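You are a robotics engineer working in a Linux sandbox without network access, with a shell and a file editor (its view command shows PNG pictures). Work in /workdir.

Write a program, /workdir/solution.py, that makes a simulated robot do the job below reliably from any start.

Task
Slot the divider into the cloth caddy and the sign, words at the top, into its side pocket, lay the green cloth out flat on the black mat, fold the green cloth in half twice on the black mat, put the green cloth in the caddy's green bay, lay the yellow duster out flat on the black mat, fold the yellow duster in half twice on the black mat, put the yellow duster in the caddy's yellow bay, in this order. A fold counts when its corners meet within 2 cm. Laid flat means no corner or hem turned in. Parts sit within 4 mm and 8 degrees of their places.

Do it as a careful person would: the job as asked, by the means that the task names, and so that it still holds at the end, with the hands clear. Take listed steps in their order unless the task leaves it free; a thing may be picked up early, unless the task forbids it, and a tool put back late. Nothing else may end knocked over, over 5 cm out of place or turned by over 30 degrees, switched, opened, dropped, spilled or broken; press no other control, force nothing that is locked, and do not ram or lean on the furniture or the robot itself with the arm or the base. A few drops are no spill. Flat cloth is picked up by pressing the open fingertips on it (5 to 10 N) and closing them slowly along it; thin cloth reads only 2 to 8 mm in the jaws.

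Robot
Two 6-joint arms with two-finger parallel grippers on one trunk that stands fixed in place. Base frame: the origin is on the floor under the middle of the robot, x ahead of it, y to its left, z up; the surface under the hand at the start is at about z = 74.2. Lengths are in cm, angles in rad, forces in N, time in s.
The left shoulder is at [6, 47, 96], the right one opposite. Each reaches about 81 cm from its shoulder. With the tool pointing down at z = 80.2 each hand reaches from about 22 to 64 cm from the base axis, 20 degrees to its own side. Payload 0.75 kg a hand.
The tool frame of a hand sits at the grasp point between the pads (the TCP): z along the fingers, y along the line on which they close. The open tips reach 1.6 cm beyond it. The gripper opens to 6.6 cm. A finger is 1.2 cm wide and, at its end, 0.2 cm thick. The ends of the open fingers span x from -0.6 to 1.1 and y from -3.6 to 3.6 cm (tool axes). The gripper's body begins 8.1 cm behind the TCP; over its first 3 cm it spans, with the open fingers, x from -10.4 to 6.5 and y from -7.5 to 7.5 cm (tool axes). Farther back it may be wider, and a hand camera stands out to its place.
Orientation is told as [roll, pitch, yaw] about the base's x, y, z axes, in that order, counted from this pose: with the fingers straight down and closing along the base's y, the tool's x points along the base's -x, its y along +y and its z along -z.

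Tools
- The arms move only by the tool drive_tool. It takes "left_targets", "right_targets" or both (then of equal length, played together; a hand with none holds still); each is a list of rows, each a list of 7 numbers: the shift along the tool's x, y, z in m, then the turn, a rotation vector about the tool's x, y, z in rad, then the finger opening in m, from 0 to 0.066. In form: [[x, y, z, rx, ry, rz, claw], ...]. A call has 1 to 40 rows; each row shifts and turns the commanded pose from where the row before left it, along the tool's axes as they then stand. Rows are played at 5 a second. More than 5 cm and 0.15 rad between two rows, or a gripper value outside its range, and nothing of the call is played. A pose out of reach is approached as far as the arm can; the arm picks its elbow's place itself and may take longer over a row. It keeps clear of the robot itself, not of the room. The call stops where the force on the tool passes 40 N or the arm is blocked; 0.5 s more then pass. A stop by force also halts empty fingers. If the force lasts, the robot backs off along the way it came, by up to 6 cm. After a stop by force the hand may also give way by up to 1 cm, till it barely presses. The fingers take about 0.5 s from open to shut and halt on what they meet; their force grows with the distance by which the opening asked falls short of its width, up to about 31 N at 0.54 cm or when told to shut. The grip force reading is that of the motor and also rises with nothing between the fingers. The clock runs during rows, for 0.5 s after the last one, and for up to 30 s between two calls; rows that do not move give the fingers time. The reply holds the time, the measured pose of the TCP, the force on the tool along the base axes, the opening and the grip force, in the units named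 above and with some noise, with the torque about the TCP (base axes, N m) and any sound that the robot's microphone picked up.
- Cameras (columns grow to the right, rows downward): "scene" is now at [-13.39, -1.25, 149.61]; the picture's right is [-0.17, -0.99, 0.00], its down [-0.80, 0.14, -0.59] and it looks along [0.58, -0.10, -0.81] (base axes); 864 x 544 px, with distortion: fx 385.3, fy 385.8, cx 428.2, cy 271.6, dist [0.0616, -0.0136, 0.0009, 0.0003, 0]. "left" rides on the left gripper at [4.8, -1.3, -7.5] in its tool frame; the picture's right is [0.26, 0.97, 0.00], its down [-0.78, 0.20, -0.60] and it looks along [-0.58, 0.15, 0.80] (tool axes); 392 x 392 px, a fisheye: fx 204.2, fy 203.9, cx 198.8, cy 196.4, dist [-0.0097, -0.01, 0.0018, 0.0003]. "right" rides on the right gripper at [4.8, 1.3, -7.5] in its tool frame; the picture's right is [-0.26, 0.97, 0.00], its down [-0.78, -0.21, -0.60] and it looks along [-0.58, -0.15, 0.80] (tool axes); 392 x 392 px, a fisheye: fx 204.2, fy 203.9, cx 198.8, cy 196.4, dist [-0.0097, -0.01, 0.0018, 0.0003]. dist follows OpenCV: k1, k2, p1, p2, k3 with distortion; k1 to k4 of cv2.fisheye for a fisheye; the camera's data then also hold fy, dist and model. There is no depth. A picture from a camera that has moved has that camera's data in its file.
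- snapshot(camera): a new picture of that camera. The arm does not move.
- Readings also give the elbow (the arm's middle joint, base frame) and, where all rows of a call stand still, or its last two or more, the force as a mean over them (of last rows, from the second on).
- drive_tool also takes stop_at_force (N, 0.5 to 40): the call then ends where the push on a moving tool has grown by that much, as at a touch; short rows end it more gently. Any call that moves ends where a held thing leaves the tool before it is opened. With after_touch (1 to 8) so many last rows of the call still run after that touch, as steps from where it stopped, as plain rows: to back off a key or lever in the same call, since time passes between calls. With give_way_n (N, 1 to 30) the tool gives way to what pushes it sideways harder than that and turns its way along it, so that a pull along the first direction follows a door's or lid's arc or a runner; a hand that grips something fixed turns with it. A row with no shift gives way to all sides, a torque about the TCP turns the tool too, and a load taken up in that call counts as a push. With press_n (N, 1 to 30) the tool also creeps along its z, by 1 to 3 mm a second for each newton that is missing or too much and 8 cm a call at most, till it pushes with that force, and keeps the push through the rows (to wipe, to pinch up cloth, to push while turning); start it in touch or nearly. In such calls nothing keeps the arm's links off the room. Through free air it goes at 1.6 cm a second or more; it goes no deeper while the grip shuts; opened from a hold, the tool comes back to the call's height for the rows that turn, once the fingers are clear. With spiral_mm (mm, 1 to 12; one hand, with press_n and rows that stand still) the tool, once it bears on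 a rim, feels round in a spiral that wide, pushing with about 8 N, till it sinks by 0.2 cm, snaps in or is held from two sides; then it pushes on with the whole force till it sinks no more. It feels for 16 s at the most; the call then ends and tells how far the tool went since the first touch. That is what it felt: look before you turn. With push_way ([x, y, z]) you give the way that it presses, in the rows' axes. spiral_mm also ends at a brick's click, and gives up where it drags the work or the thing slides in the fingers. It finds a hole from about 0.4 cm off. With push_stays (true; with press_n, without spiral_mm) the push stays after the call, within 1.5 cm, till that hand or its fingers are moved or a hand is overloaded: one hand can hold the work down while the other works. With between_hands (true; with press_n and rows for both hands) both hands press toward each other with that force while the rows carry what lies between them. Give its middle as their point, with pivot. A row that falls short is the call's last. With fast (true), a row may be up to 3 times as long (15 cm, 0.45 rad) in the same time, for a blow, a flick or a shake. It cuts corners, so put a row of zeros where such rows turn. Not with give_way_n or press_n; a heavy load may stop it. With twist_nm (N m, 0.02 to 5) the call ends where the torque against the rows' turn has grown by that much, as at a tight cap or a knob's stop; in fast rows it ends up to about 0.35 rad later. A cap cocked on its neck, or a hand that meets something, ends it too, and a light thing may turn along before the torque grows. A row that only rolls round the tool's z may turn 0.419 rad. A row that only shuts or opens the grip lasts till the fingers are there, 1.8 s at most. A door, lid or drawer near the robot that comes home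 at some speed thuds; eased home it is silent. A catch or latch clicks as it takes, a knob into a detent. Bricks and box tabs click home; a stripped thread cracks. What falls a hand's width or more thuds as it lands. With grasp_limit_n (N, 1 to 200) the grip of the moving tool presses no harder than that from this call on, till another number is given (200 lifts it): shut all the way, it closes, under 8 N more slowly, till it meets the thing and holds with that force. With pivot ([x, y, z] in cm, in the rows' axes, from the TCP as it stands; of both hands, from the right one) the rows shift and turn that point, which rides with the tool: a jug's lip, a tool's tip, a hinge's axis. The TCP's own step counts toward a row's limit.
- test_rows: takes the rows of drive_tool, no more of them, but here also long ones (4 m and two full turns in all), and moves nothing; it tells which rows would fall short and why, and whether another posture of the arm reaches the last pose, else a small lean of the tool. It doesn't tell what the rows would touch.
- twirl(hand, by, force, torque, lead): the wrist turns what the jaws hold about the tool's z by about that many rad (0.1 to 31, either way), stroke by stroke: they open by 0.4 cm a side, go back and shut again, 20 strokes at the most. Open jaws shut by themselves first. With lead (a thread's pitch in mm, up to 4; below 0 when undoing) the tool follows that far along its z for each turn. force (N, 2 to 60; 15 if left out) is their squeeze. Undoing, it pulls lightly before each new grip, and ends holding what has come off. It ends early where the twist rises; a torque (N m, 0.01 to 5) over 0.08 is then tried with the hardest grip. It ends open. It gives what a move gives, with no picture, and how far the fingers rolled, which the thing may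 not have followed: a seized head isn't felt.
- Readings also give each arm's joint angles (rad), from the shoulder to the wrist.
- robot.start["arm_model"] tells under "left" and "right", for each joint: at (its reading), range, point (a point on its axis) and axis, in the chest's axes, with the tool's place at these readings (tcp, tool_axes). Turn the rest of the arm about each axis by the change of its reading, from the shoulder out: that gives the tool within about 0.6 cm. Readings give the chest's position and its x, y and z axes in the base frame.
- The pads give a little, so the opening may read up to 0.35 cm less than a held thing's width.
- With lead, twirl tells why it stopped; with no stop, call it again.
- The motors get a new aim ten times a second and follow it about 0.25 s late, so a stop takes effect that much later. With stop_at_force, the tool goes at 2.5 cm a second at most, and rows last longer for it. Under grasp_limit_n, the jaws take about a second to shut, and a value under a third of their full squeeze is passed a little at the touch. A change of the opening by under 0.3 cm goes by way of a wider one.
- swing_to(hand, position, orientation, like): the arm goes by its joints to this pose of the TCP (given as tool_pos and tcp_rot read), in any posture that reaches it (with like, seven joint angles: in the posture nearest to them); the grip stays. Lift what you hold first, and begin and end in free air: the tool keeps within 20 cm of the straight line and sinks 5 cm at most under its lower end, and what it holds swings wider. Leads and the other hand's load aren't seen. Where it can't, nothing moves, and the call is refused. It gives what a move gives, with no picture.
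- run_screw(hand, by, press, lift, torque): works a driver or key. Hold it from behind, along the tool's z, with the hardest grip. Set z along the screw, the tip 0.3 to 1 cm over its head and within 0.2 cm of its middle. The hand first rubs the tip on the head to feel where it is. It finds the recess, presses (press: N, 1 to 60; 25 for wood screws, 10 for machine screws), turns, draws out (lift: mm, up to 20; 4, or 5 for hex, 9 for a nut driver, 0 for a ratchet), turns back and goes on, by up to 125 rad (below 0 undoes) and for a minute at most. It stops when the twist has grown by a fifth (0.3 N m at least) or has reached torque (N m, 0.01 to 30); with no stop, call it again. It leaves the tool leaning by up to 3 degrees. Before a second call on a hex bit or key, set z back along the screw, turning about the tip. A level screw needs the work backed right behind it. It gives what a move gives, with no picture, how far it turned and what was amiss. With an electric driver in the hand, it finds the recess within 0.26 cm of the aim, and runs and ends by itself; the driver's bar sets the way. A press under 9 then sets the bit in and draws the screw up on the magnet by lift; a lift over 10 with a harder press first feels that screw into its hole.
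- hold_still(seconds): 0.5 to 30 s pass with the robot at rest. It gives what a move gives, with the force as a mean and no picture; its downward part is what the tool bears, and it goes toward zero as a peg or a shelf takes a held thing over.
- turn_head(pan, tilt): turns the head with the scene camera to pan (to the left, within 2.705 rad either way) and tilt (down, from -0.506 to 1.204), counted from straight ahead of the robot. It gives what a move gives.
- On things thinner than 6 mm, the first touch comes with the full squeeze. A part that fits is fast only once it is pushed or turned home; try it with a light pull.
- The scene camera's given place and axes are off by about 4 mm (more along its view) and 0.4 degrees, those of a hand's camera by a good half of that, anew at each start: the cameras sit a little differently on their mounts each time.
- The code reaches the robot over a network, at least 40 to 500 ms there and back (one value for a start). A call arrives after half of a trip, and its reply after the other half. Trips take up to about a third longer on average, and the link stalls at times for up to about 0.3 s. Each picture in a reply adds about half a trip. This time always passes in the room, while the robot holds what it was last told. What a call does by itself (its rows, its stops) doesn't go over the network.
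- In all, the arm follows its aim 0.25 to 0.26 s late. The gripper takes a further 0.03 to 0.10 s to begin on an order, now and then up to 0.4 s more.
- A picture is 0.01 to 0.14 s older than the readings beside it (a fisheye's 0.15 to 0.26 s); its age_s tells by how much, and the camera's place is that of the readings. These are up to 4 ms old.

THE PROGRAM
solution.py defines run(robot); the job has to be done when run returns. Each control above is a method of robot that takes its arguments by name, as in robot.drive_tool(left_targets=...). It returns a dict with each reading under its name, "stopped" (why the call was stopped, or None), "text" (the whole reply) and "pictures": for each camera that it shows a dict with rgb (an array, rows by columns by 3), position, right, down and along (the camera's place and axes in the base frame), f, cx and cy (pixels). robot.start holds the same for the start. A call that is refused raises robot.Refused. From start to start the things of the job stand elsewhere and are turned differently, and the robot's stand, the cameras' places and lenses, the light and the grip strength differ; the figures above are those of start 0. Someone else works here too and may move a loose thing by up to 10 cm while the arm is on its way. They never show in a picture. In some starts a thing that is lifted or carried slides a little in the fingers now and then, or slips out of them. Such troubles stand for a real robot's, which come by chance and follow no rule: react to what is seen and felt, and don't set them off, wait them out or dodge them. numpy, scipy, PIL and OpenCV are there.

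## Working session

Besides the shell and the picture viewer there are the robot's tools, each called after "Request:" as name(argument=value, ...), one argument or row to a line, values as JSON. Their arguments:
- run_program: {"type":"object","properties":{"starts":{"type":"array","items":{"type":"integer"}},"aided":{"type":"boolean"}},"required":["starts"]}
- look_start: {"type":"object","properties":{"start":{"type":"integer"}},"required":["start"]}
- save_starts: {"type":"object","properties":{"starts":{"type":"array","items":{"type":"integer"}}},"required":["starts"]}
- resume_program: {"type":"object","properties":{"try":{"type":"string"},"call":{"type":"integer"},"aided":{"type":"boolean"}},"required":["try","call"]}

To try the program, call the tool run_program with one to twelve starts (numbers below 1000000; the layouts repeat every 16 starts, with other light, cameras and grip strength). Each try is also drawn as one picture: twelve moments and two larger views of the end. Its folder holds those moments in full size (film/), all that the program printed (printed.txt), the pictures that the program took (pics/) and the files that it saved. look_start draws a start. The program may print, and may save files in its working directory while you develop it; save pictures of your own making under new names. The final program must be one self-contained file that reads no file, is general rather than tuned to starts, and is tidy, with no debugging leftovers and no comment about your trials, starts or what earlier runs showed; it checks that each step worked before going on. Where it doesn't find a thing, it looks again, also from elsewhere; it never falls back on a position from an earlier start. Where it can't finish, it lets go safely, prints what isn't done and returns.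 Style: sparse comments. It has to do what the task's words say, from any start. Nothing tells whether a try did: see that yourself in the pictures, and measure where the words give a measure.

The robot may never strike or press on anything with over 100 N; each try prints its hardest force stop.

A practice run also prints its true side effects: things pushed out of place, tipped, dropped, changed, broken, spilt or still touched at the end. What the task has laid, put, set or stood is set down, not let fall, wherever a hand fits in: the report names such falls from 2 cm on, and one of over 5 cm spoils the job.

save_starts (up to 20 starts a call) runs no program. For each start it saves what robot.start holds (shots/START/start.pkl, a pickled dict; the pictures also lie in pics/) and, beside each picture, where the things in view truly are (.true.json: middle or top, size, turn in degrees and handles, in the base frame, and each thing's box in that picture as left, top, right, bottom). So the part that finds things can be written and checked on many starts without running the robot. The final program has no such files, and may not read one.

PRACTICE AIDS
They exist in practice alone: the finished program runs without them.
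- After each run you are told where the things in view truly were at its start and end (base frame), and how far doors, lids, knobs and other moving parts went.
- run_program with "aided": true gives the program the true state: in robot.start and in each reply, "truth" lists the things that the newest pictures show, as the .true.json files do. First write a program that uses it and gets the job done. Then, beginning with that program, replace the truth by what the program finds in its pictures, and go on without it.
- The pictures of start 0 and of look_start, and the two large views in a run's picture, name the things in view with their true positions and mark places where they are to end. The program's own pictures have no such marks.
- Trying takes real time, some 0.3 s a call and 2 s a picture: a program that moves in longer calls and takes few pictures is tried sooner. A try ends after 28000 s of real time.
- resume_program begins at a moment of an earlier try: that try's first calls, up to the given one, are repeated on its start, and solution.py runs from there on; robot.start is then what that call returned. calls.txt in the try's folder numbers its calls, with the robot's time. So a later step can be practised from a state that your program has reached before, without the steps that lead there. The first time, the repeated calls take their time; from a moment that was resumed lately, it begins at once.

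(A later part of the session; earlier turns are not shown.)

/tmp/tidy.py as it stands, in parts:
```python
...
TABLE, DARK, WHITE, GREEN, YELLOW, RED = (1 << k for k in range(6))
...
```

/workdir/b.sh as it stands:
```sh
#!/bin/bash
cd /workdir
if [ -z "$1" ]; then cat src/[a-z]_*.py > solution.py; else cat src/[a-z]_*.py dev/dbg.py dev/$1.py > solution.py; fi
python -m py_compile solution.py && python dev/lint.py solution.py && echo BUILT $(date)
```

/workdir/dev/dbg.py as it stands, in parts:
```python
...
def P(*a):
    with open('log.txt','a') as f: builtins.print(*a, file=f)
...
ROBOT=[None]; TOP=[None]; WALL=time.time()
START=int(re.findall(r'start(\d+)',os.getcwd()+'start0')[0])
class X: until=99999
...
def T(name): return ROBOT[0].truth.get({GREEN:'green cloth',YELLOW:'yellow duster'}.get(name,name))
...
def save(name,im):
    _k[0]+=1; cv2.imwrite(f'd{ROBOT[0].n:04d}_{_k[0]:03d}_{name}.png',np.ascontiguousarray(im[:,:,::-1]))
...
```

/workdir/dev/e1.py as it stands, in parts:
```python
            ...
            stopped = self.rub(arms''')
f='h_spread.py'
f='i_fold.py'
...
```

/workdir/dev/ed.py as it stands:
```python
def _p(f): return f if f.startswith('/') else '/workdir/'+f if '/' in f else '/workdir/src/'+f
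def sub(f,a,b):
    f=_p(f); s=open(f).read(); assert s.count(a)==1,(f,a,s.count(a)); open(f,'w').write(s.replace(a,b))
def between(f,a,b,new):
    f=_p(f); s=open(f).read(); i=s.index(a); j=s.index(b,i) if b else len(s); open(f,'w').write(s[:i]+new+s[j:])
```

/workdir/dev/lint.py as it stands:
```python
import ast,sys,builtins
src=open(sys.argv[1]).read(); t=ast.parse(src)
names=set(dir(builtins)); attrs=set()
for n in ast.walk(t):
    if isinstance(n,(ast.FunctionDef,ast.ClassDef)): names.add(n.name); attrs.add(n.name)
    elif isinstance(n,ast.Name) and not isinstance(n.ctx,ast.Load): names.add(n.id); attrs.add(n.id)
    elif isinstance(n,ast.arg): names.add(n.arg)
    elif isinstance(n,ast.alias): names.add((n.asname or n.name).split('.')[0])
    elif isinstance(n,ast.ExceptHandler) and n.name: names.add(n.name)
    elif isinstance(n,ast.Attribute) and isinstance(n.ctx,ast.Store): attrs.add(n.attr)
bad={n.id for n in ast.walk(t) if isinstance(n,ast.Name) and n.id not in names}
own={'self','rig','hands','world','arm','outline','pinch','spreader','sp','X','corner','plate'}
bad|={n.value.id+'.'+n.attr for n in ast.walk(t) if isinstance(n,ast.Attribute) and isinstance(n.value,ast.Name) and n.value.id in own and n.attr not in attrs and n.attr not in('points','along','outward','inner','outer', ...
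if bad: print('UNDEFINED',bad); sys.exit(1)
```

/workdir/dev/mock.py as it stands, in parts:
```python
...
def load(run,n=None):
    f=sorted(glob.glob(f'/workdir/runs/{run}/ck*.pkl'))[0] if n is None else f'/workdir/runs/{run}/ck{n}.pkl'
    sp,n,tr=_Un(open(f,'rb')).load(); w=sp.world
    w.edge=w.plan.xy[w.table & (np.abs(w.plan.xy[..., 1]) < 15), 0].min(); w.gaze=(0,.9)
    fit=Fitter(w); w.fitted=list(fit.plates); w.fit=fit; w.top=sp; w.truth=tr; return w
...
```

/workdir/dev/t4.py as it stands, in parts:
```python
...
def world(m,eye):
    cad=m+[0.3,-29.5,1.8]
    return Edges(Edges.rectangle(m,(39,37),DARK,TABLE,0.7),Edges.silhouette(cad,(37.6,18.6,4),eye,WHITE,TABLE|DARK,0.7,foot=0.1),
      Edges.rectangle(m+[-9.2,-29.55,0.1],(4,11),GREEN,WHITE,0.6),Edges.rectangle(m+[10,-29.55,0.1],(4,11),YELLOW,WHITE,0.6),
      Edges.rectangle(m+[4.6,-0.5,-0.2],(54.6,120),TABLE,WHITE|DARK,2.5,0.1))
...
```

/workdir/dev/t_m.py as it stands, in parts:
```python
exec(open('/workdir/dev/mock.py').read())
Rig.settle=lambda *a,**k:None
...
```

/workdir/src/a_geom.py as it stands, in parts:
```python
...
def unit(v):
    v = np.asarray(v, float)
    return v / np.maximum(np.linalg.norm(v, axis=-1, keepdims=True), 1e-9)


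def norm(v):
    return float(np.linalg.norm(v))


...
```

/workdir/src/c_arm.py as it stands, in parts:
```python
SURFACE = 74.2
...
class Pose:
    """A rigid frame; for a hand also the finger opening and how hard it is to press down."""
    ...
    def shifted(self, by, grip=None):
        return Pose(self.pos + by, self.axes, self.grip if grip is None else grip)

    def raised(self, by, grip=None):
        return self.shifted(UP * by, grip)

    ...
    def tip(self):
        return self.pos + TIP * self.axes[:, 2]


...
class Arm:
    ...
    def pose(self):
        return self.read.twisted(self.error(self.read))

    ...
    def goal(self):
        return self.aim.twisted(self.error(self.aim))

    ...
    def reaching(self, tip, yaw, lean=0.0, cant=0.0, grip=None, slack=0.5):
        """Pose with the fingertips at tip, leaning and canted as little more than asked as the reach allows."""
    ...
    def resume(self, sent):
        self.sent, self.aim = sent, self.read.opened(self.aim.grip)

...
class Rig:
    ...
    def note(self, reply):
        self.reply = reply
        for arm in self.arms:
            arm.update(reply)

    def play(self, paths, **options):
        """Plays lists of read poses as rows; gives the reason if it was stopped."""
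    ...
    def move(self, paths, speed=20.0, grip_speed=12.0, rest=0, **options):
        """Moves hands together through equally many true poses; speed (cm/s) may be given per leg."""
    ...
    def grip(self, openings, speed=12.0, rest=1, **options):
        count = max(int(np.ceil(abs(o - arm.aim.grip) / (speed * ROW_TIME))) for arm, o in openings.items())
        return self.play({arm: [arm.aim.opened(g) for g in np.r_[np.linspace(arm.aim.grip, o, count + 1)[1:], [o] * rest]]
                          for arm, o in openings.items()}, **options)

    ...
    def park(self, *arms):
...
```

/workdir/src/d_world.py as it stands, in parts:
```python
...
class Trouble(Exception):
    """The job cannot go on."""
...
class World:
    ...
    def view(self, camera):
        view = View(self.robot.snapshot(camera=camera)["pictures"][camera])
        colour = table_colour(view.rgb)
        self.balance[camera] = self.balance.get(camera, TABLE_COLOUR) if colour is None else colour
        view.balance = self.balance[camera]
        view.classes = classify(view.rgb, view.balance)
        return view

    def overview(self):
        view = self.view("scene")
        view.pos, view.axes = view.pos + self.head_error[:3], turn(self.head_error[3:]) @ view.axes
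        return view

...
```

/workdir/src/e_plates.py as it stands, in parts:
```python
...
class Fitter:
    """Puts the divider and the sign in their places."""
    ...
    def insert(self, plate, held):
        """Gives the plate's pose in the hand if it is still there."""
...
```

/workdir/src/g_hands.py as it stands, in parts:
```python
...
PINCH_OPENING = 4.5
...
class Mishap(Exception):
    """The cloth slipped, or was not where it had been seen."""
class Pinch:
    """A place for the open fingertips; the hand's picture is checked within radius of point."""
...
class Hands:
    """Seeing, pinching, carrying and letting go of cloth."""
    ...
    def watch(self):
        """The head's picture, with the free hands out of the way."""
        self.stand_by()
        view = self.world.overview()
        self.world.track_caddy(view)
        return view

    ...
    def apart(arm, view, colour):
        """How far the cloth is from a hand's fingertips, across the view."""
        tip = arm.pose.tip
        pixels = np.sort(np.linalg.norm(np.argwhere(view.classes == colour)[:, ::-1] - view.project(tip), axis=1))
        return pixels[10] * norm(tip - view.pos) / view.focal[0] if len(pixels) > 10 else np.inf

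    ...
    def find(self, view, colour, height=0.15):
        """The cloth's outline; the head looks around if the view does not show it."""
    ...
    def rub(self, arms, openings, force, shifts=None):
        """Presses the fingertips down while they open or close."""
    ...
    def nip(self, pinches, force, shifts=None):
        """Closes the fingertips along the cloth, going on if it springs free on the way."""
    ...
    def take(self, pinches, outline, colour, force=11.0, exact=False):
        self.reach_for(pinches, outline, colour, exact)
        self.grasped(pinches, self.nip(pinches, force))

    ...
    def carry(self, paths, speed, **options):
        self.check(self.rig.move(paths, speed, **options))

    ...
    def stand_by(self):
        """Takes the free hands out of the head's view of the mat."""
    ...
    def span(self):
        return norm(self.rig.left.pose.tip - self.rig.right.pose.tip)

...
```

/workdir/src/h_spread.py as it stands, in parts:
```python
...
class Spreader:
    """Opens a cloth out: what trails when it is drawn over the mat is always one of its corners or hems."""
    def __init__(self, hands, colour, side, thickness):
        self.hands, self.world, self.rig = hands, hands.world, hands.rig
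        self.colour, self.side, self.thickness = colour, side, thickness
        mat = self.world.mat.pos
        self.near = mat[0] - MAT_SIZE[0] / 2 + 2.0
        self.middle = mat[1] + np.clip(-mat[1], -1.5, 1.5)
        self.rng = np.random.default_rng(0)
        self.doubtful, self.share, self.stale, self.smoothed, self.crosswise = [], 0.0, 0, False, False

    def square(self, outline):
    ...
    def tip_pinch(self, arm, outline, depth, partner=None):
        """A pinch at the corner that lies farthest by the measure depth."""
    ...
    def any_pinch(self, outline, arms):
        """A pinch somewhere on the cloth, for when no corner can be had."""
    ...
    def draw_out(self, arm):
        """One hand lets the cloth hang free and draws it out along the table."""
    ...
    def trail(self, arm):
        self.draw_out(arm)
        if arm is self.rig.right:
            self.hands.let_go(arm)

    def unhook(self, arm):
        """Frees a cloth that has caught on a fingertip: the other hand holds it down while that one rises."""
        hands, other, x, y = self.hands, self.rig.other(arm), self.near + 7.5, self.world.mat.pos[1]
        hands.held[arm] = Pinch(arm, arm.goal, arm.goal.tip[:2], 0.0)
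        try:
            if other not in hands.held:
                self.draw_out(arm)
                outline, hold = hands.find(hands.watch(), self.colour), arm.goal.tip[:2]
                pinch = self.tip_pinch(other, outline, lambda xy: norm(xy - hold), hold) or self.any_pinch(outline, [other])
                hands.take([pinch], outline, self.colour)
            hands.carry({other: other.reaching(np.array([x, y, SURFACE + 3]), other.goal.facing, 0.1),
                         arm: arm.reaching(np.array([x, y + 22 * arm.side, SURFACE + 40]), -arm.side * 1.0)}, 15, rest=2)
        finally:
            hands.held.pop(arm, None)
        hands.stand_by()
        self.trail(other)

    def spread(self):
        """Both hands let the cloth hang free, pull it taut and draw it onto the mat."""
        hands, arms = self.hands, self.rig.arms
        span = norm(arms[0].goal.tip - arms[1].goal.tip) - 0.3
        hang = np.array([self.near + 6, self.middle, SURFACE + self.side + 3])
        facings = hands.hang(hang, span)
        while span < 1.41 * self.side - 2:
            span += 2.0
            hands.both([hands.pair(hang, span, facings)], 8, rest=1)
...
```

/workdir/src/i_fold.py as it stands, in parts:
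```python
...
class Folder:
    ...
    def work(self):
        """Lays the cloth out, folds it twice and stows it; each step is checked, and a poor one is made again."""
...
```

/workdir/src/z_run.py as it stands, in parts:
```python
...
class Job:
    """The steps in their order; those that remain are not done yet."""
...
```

Request:
resume_program(
  try="089_start123",
  call=159,
  aided=true,
)

```text
start 123: the program ran to its end; ended at 433 s after 36 calls; force stops 0; side effects: wipes green is still touched; picture: runs/093_start123/film.png
truly, at the start (base frame, cm): red divider middle [44.3, -0.7, 76.7], turned -91.0 degrees; white sign middle [54.5, -16.9, 77.7], turned -75.0 degrees; green cloth middle [37.9, 28.5, 77.0], its own corners [[42.5, 36.0, 74.4], [34.8, 30.4, 74.3], [31.6, 21.8, 74.3], [40.4, 38.1, 77.6]], 18% lying open; caddy's green bay top [38.4, -36.0, 74.4], turned -90.0 degrees; yellow duster middle [56.7, 24.0, 75.5], its own corners [[58.2, 31.0, 74.1], [60.7, 19.9, 74.1], [59.5, 19.0, 77.2], [52.8, 35.1, 74.2]], 31% lying open; caddy's yellow bay top [57.6, -36.0, 74.4], turned -90.0 degrees; cloth caddy middle [48.0, -37.0, 76.0], turned -90.0 degrees
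truly, at the end (base frame, cm): red divider middle [48.1, -35.9, 76.9], turned -90.0 degrees; white sign middle [48.0, -46.3, 77.9], turned 180.0 degrees; green cloth middle [35.5, -4.2, 83.2], its own corners [[28.5, -11.0, 79.7], [35.4, -7.9, 79.0], [36.2, 16.7, 87.9], [32.4, 3.3, 74.5]], 22% lying open; black mat top [47.7, -6.5, 74.2], turned -90.0 degrees; caddy's green bay top [38.4, -36.0, 74.4], turned -90.0 degrees; yellow duster middle [56.7, 24.0, 75.5], its own corners [[58.2, 31.0, 74.1], [60.7, 19.9, 74.1], [59.5, 19.0, 77.2], [52.8, 35.1, 74.2]], 31% lying open; cloth caddy middle [48.0, -37.0, 76.0], turned -90.0 degrees
```

```bash
cd /workdir; cut -c1-330 runs/093_start123/log.txt
```

```text
   > draw_out 159
LOOK 162 t 366.6 wall 17 held ['right'] area 0.38 (0.37, [[37.0, -13.8, 74.5], [35.1, -12.1, 74.4], [33.4, 12.2, 75.6], [33.1, 8.0, 74.5]]) apart [32.0, 1.8]
   locate left [-0.95 -0.73]
   nip 11.0 [0.41] [11.6]
   pinched left 0.41 at [33.39 11.47] [ 0.03 -0.06  0.56] [-0.7  1.6 14.1] 391.7
up 396.0 R [ 37.67 -13.82  86.1 ] [0.4 1.9 0. ] L [37.73 14.87 86.08] [ 0.6 -0.4 -4. ] 0.35 span 28.7 facing 0.01 pull in tool [-0.01  1.    0.  ] [[36.6, -18.2, 76.3], [33.0, -6.6, 77.3], [38.4, 15.7, 86.8], [30.1, 7.8, 74.5]]
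pull 398.8 R [ 37.29 -14.92  86.44] [ 2.76  9.7  -1.49] L [37.32 15.96 86.35] [  4.51 -10.9   -1.79] 0.38 span 30.9 facing 0.01 pull in tool [-0.01  1.    0.02] [[35.0, -19.3, 76.2], [35.9, -6.2, 77.8], [38.0, 16.8, 87.0], [30.5, 7.1, 74.5]]
pull 401.1 R [ 36.66 -15.62  86.64] [ 3.48 16.06 -0.92] L [36.77 16.69 86.6 ] [  4.23 -16.42  -1.31] 0.35 span 32.3 facing 0.03 pull in tool [-0.04  1.    0.03] [[34.1, -19.6, 76.1], [35.8, -6.5, 78.6], [37.5, 17.5, 87.3], [30.8, 7.1, 74.5]]
pull 403.3 R [ 35.91 -16.04  86.99] [ 3.24 24.06 -0.42] L [36.13 17.19 86.91] [  3.79 -24.24  -1.13] 0.38 span 33.2 facing 0.06 pull in tool [-0.06  1.    0.06] [[30.2, -19.1, 76.4], [35.7, -6.6, 79.5], [36.9, 18.0, 87.6], [30.8, 7.0, 74.5]]
turn 406.6 R [ 35.99 -16.12  87.01] [ 0.36 21.9  -1.26] L [36.13 17.21 86.92] [  3.43 -24.16  -1.11] 0.38 span 33.3 facing 0.85 pull in tool [-0.75  0.66  0.06] [[34.2, -19.9, 75.7], [35.1, -7.3, 80.1], [36.8, 18.0, 87.6], [30.8, 7.0, 74.5]]
turn 409.8 R [ 36.3  -16.29  87.05] [ 0.58 20.78 -0.05] L [36.16 17.32 86.9 ] [  2.9  -22.38  -1.25] 0.38 span 33.6 facing 1.64 pull in tool [-1.   -0.07  0.07] [[35.9, -21.0, 75.8], [35.8, -7.2, 80.6], [36.9, 18.1, 87.6], [30.4, 5.9, 74.5]]
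turn 413.1 R [ 36.3  -16.34  87.14] [-0.66 20.24 -1.81] L [36.17 17.34 86.92] [  2.35 -23.18  -1.11] 0.38 span 33.7 facing 2.44 pull in tool [-0.65 -0.76  0.07] [[37.8, -20.4, 75.8], [35.7, -7.1, 80.6], [36.9, 18.1, 87.6], [30.4, 5.9, 74.5]]
turn 415.9 R [ 36.32 -16.27  87.13] [ 1.13 22.58 -1.63] L [36.13 17.28 86.97] [  1.92 -23.62  -1.12] 0.38 span 33.6 facing 3.03 pull in tool [-0.12 -0.99  0.07] [[40.1, -18.5, 76.0], [35.4, -7.2, 80.7], [36.9, 18.1, 87.6], [30.4, 5.9, 74.5]]
turn 420.9 R [ 36.23 -16.53  87.08] [ 0.15 19.59 -1.24] L [36.21 17.37 86.99] [  1.8  -20.44  -1.03] 0.38 span 33.9 facing 1.55 pull in tool [-1.    0.02  0.06] [[35.9, -20.8, 75.7], [35.4, -7.0, 80.5], [36.9, 18.2, 87.7], [30.8, 5.7, 74.5]]
turn 425.8 R [ 36.04 -15.91  87.2 ] [ 2.86 25.86  0.16] L [36.25 17.27 87.05] [  1.61 -23.71  -1.52] 0.41 span 33.2 facing 0.06 pull in tool [-0.07  1.    0.08] [[29.5, -17.8, 78.3], [36.2, -7.2, 80.5], [37.0, 18.1, 87.7], [31.5, 4.3, 74.5]]
turn 429.1 R [ 35.63 -15.45  87.23] [ 1.92 28.39  0.3 ] L [36.08 16.9  87.13] [  1.86 -26.05  -1.59] 0.41 span 32.4 facing -0.72 pull in tool [0.64 0.76 0.08] [[28.5, -13.2, 79.3], [36.4, -7.3, 80.4], [36.8, 17.7, 87.8], [31.9, 4.0, 74.5]]
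   ! 193 431.8 ['stopped in row 7 (right hand): the held thing left the tool; the commanded pose is now the measured one'] 
turn 431.8 R [ 34.61 -14.29  87.32] [-2.   3.9 -0.9] L [35.56 15.84 87.27] [ 0.6 -7.1 -0.1] 0.24 span 30.1 facing -1.26 pull in tool [0.94 0.33 0.09] [[29.0, -10.3, 79.7], [34.9, -8.0, 79.0], [36.2, 16.7, 87.9], [32.4, 3.3, 74.5]]
```

```bash
cd /workdir && cat > dev/p_r.py <<'EOF'
class _Un(pickle.Unpickler):
    def persistent_load(self,p): return ROBOT[0] if p=='R' else globals()[p[1:]]
def shot(w,cam,tag):
    v=w.view(cam); save(tag,v.rgb); return v
@guarded
def run(robot):
    old,n,robot.truth=_Un(open('/workdir/runs/089_start123/ck159.pkl','rb')).load(); robot.n=n
    w=old.world; fit=Fitter(w); w.fitted=list(fit.plates); h=Hands(w); rig=w.rig; R,L=rig.right,rig.left
    def at_(x,y,z,g=None,fc=0.6,lean=0.05,cant=0.0): return R.reaching(np.array([x,y,SURFACE+z]),fc,lean,cant,g)
    def st(tag):
        v=w.overview(); a=h.apart(R,v,GREEN); P(tag,robot.time,'apart',round(a,1),R.pose.tip,R.width,T(GREEN)['own_corners']); shot(w,'right',tag)
        if a>3.5: raise Trouble('free')
    rig.move({R:[R.goal.raised(10),at_(42,0,26)]},25)
    rig.grip({R:0.0},rest=3); P(R.width); rig.grip({R:4.5},rest=1); rig.grip({R:0.0},rest=3); P(R.width); rig.grip({R:4.5},rest=3); st('shut')
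    def down(): rig.move({R:[at_(42,-14,14,4.0),at_(42,0,2),at_(42,0,-0.3)]},(20,20,5))
    def up(tag): rig.move({R:[R.goal.raised(3,4.5),at_(42,0,24,4.5)]},20,rest=2); st(tag)
    down(); P(h.rub([R],np.r_[np.linspace(4,0,10),0,0],13),R.width,R.force); rig.move({R:R.goal.raised(2,0.0)},8); up('nip')
    down(); P(h.rub([R],np.r_[4,4,np.linspace(4,6.5,6)],20),R.force); P(h.rub([R],np.r_[np.linspace(6.5,2,10)],20),R.force); up('rub')
    for d in ([1,0,0],[-1,0,0]):
        down(); p=R.aim.raised(R.read.pos[2]-R.aim.pos[2]); way=p.axes@d
        P(rig.play({R:[Pose(p.pos+way*max(k-3,0)*0.6,p.axes,4.0,18*min(k/3,1)) for k in range(1,12)]}),R.force); up('drag')
EOF
./b.sh p_r
```

```text
BUILT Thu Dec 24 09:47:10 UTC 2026
```

Request:
resume_program(
  try="089_start123",
  call=159,
  aided=true,
)

```text
start 123: the program ran to its end; ended at 429 s after 34 calls; force stops 0; side effects: wipes green is still touched; picture: runs/094_start123/film.png
truly, at the start (base frame, cm): red divider middle [44.3, -0.7, 76.7], turned -91.0 degrees; white sign middle [54.5, -16.9, 77.7], turned -75.0 degrees; green cloth middle [37.9, 28.5, 77.0], its own corners [[42.5, 36.0, 74.4], [34.8, 30.4, 74.3], [31.6, 21.8, 74.3], [40.4, 38.1, 77.6]], 18% lying open; caddy's green bay top [38.4, -36.0, 74.4], turned -90.0 degrees; yellow duster middle [56.7, 24.0, 75.5], its own corners [[58.2, 31.0, 74.1], [60.7, 19.9, 74.1], [59.5, 19.0, 77.2], [52.8, 35.1, 74.2]], 31% lying open; caddy's yellow bay top [57.6, -36.0, 74.4], turned -90.0 degrees; cloth caddy middle [48.0, -37.0, 76.0], turned -90.0 degrees
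truly, at the end (base frame, cm): red divider middle [48.1, -35.9, 76.9], turned -90.0 degrees; green cloth middle [40.7, -0.5, 81.8], its own corners [[38.4, -8.7, 85.9], [39.2, -7.9, 84.5], [38.5, 8.4, 74.5], [36.1, 5.8, 74.5]], 21% lying open; black mat top [47.7, -6.5, 74.2], turned -90.0 degrees; caddy's green bay top [38.4, -36.0, 74.4], turned -90.0 degrees; yellow duster middle [56.7, 24.0, 75.5], its own corners [[58.2, 31.0, 74.1], [60.7, 19.9, 74.1], [59.5, 19.0, 77.2], [52.8, 35.1, 74.2]], 31% lying open; caddy's yellow bay top [57.6, -36.0, 74.4], turned -90.0 degrees; cloth caddy middle [48.0, -37.0, 76.0], turned -90.0 degrees
```

```bash
cd /workdir; cut -c1-330 runs/094_start123/log.txt
```

```text
0.49
0.46
shut 370.3 apart 1.2 [41.97 -0.32 99.79] 4.48 [[39.7, -7.4, 90.8], [38.5, -5.5, 89.2], [41.1, 3.7, 74.5], [40.1, 3.0, 74.8]]
   ! 169 379.0 ['stopped in row 4 (right hand): the held thing left the tool; the commanded pose is now the measured one'] 
stopped in row 4 (right hand): the held thing left the tool; the commanded pose is now the measured one 2.7 [2.8 3.7 4. ]
nip 383.4 apart 1.3 [41.81 -0.33 96.71] 4.51 [[40.0, -8.9, 89.3], [38.4, -7.2, 87.1], [41.5, 5.7, 74.5], [40.8, 4.9, 75.1]]
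None [-1.4 -4.5 21. ]
None [ 3.3  1.5 22.7]
rub 405.8 apart 0.7 [41.92 -0.38 96.52] 4.51 [[37.0, -7.0, 87.4], [37.2, -6.4, 86.4], [39.7, 6.4, 74.5], [40.6, 4.6, 74.5]]
None [ 7.4  6.5 16.3]
drag 416.2 apart 0.7 [41.75 -0.27 97.89] 4.46 [[37.2, -7.5, 89.1], [38.9, -6.9, 87.9], [37.3, 7.1, 74.5], [36.3, 2.8, 74.4]]
   ! 190 425.5 ['right hand out of reach, approached as far as the arm can: row 1 (row 1: joint 2 at its end (1 is at the shoulder); short by 3.7 cm and 0.052 rad)'] 
None [-8.6 -9.3 23.5]
drag 428.2 apart 0.7 [42.4  -0.9  94.01] 4.51 [[38.4, -9.0, 86.1], [39.1, -8.0, 84.6], [38.5, 8.4, 74.5], [36.1, 5.8, 74.5]]
```

```bash
cd /workdir && cat > dev/p_r.py <<'EOF'
class _Un(pickle.Unpickler):
    def persistent_load(self,p): return ROBOT[0] if p=='R' else globals()[p[1:]]
def shot(w,cam,tag):
    v=w.view(cam); save(tag,v.rgb); return v
@guarded
def run(robot):
    old,n,robot.truth=_Un(open('/workdir/runs/089_start123/ck159.pkl','rb')).load(); robot.n=n
    w=old.world; fit=Fitter(w); w.fitted=list(fit.plates); h=Hands(w); rig=w.rig; R,L=rig.right,rig.left
    sp=Spreader(h,GREEN,28.0,0.3)
    h.held[R]=Pinch(R,R.goal,R.goal.tip[:2],0.0); sp.draw_out(R)
    o,hold=h.find(h.watch(),GREEN),R.goal.tip[:2]
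    h.take([sp.tip_pinch(L,o,lambda xy:norm(xy-hold),hold)],o,GREEN)
    def st(tag):
        w.overview(); P(tag,robot.time,'R',R.pose.tip,R.force,R.width,'L',L.pose.tip,L.force,L.width,'span',round(h.span(),1),'pull in tool',unit(L.pose.tip-R.pose.tip)@R.pose.axes,T(GREEN)['own_corners'])
        if tag!='up' and h.span()>38: raise Trouble('free')
    way=unit([0,-0.6,0.8]); base=np.array([38,4,SURFACE+4])
    def pose(d,g,lean=0.65): return R.reaching(base+way*d,np.pi/2,lean,0,g)
    rig.move({L:L.reaching(base,L.goal.facing,0.1,0,0.0),R:pose(28,3.0)},15,rest=1); st('up')
    rig.move({R:pose(41,3.0)},8,rest=3); st('pull')
    for k in range(3):
        rig.grip({R:0.0},rest=2); rig.grip({R:2.5},rest=2)
    st('cycled')
    rig.move({R:pose(44,2.5)},8,rest=20); st('held')
    for d in (50,57):
        rig.move({R:pose(26,2.5)},15,rest=1)
        a=R.sent; rows=[]
        step=(way*(d-26)/3)@a.axes/100
        r=robot.drive_tool(right_targets=[[*map(float,step),0,0,0,0.025]]*3+[[0,0,0,0,0,0,0.025]]*2,fast=True); rig.note(r); R.resume(R.read); R.trim[:]=0; P(r['text']); st('jerk')
EOF
./b.sh p_r
```

```text
BUILT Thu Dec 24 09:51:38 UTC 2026
```

Request:
resume_program(
  try="089_start123",
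  call=159,
  aided=true,
)

```text
start 123: the program ran to its end; ended at 428 s after 30 calls; force stops 2, the hardest at 41 N; side effects: wipes green is still touched; picture: runs/095_start123/film.png
truly, at the start (base frame, cm): red divider middle [44.3, -0.7, 76.7], turned -91.0 degrees; white sign middle [54.5, -16.9, 77.7], turned -75.0 degrees; green cloth middle [37.9, 28.5, 77.0], its own corners [[42.5, 36.0, 74.4], [34.8, 30.4, 74.3], [31.6, 21.8, 74.3], [40.4, 38.1, 77.6]], 18% lying open; caddy's green bay top [38.4, -36.0, 74.4], turned -90.0 degrees; yellow duster middle [56.7, 24.0, 75.5], its own corners [[58.2, 31.0, 74.1], [60.7, 19.9, 74.1], [59.5, 19.0, 77.2], [52.8, 35.1, 74.2]], 31% lying open; caddy's yellow bay top [57.6, -36.0, 74.4], turned -90.0 degrees; cloth caddy middle [48.0, -37.0, 76.0], turned -90.0 degrees
truly, at the end (base frame, cm): red divider middle [48.1, -35.9, 76.9], turned -90.0 degrees; white sign middle [48.0, -46.3, 77.9], turned 180.0 degrees; green cloth middle [36.3, -21.9, 105.9], its own corners [[42.5, -31.8, 110.4], [33.2, -28.7, 107.8], [33.8, -8.3, 90.8], [39.6, -24.8, 92.3]], 15% lying open; black mat top [47.7, -6.5, 74.2], turned -90.0 degrees; caddy's green bay top [38.4, -36.0, 74.4], turned -90.0 degrees; yellow duster middle [56.7, 24.0, 75.5], its own corners [[58.2, 31.0, 74.1], [60.7, 19.9, 74.1], [59.5, 19.0, 77.2], [52.8, 35.1, 74.2]], 31% lying open; caddy's yellow bay top [57.6, -36.0, 74.4], turned -90.0 degrees; cloth caddy middle [48.0, -37.0, 76.0], turned -90.0 degrees
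```

```bash
cd /workdir; cut -c1-330 runs/095_start123/log.txt | grep -v '^left_\|^right_\|^chest\|^head\|^  File\|^    '
```

```text
   > draw_out 159
LOOK 162 t 366.6 wall 16 held ['right'] area 0.38 (0.37, [[37.6, -13.1, 74.5], [35.7, -11.6, 74.4], [33.8, 12.1, 75.8], [33.5, 7.9, 74.5]]) apart [31.9, 1.9]
   locate left [-0.62 -0.34]
   nip 11.0 [0.65] [26.8]
   pinched left 0.65 at [36.2  11.89] [-0.34 -0.11  0.36] [-1.5  0.7 12.1] 381.1
up 386.5 R [ 37.82 -12.83 100.49] [ 1.2  2.1 -3.4] 3.05 L [37.89  4.03 78.12] [-2.9  7.   1.6] 0.32 span 28.0 pull in tool [ 0.   -0.01  1.  ] [[41.3, -17.3, 89.5], [36.2, -16.9, 88.3], [36.5, 4.6, 77.6], [37.6, -10.8, 74.5]]
pull 390.4 R [ 36.98 -19.08 108.31] [  3.74  15.68 -22.  ] 3.0 L [36.65  0.4  81.07] [ -1.73 -10.76  16.83] 0.35 span 33.5 pull in tool [ 0.   -0.06  1.  ] [[42.9, -21.7, 98.9], [33.5, -19.9, 96.1], [35.4, 0.9, 80.5], [37.0, -15.4, 79.8]]
cycled 411.8 R [ 37.03 -19.2  109.02] [  4.8   16.05 -18.74] 2.43 L [36.68  0.07 81.38] [ -0.4  -13.01  17.92] 0.35 span 33.7 pull in tool [ 0.02 -0.05  1.  ] [[42.9, -23.8, 99.7], [34.0, -20.2, 96.6], [35.4, 0.6, 80.8], [38.1, -15.9, 80.5]]
held 417.6 R [ 36.73 -20.33 110.54] [  2.98  20.1  -27.23] 2.4 L [36.29 -0.9  82.36] [ -1.33 -15.66  22.98] 0.35 span 34.2 pull in tool [ 0.02 -0.08  1.  ] [[42.4, -25.0, 101.1], [34.0, -20.9, 98.1], [35.0, -0.4, 81.7], [37.8, -17.0, 82.0]]
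time: 422.4
right joints allow a turn about the tool's z of: [4.189, -1.745]
stops so far: 1, the hardest at 40 N
stopped in row 5 (right hand): the force on the tool passed its limit at 40 N (the readings are from after the stop); the commanded pose is now the measured one
jerk 422.4 R [ 36.92 -22.76 112.86] [  5.45  22.61 -29.88] 2.43 L [35.46 -3.23 85.04] [ -1.37 -20.18  26.81] 0.24 span 34.0 pull in tool [-0.01 -0.1   0.99] [[43.2, -25.9, 103.5], [33.2, -24.2, 100.6], [35.3, -3.5, 84.0], [36.8, -21.1, 85.0]]
time: 427.0
right joints allow a turn about the tool's z of: [4.189, -1.745]
stops so far: 2, the hardest at 41 N
stopped in row 5 (right hand): the force on the tool passed its limit at 41 N (the readings are from after the stop); the commanded pose is now the measured one
jerk 427.0 R [ 37.12 -26.65 120.01] [ -7.91  17.93 -29.38] 2.46 L [33.85 -7.84 91.89] [  0.19 -17.72  28.  ] 0.24 span 34.0 pull in tool [ 0.03 -0.03  1.  ] [[42.6, -28.7, 110.3], [33.4, -28.6, 107.7], [33.8, -8.3, 90.8], [39.3, -26.2, 92.4]]
```

```bash
cd /workdir && cat > /tmp/edit3.py <<'EOF'
import re,sys
sys.path.insert(0,'/workdir/dev')
from ed import sub, between
between('h_spread.py','    def unhook(self, arm):','    def spread(self):','''    def unhook(self, arm):
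        """Frees a cloth that has caught on a fingertip: the other hand holds it down while that one rises."""
        hands, other, spot = self.hands, self.rig.other(arm), np.array([self.near + 7.5, self.world.mat.pos[1], SURFACE])
        self.snags += 1
        if self.snags > 6:
            raise Trouble("the cloth does not come off the finger")
        down = arm.reaching(spot + [0, 12 * arm.side, 0], -arm.side, 0.1, grip=PINCH_OPENING)
        hands.held[arm] = snag = Pinch(arm, down, down.tip[:2], 0.0)
        try:
            if other not in hands.held:
                self.draw_out(arm)
                outline, hold = hands.find(hands.watch(), self.colour), arm.goal.tip[:2]
                pinch = self.tip_pinch(other, outline, lambda xy: norm(xy - hold), hold) or self.any_pinch(outline, [other])
                hands.take([pinch], outline, self.colour)
            hands.carry({other: other.reaching(spot + [0, -8 * arm.side, 3], other.goal.facing, 0.1), arm: down.raised(16)}, 15, rest=2)
            if self.rig.move({arm: down.shifted([0, 3 * arm.side, 40])}, 2.5, stop_at_force=22):
                hands.carry({arm: [down.raised(4), down]}, (15, 5))
                hands.nip([snag], 11)
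                raise Mishap("it holds fast to the finger")
        finally:
            hands.held.pop(arm, None)
        hands.stand_by()
        self.trail(other)

''')
sub('h_spread.py','''        self.doubtful, self.share, self.stale, self.smoothed, self.crosswise = [], 0.0, 0, False, False
''','''        self.doubtful, self.share, self.stale, self.snags = [], 0.0, 0, 0
        self.smoothed = self.crosswise = False
''')
EOF
python /tmp/edit3.py && python dev/t_m.py | grep -v "hover'" ; cat > dev/p_k.py <<'EOF'
@guarded
def run(robot):
    job=Job(robot); X.until=1350
    if START%2: job.steps[2],job.steps[3]=job.steps[3],job.steps[2]
    job.work()
    job.rig.park(); P('M ALL DONE',robot.time)
EOF
./b.sh p_k
```

```text
== 025_start34 8 [47.42  3.94 74.2 ]
way [ 4.74 -5.19  1.9 ] 1.0269014985258254
unhook left
unhook right
   BAD 49 {'right slack': -0.5} [array([ 37.42, -11.06, 114.2 ])] ['unhook', '<module>']
== 025_start34 16 [47.42  3.94 74.2 ]
way [ 4.74 -6.01  1.6 ] 0.8016336585890925
== 025_start48 8 [48.32 -6.8  74.2 ]
way [ 4.74 -5.19  1.9 ] 1.0269014985258187
unhook left
   BAD 49 {'left slack': -2.5} [array([ 38.32,   8.2 , 114.2 ])] ['unhook', '<module>']
unhook right
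== 025_start48 16 [48.32 -6.8  74.2 ]
way [ 4.74 -6.01  1.6 ] 0.8016336585890882
== 025_start40 8 [46.97 -0.59 74.2 ]
way [ 4.74 -5.44  1.9 ] 1.026901498525832
unhook left
unhook right
== 025_start40 16 [46.97 -0.59 74.2 ]
way [ 4.74 -6.01  1.6 ] 0.8016336585890903
BUILT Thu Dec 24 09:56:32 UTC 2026
```

```bash
cd /workdir && python - <<'EOF'
import sys
sys.path.insert(0,'/workdir/dev')
from ed import sub
sub('h_spread.py','{arm: down.shifted([0, 3 * arm.side, 40])}','{arm: arm.reaching(spot + [0, 15 * arm.side, 40], -arm.side)}')
sub('dev/p_k.py','1350','1250')
EOF
python dev/t_m.py | grep BAD | grep -v "hover'"; ./b.sh p_k
```

```text
BUILT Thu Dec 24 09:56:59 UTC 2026
```

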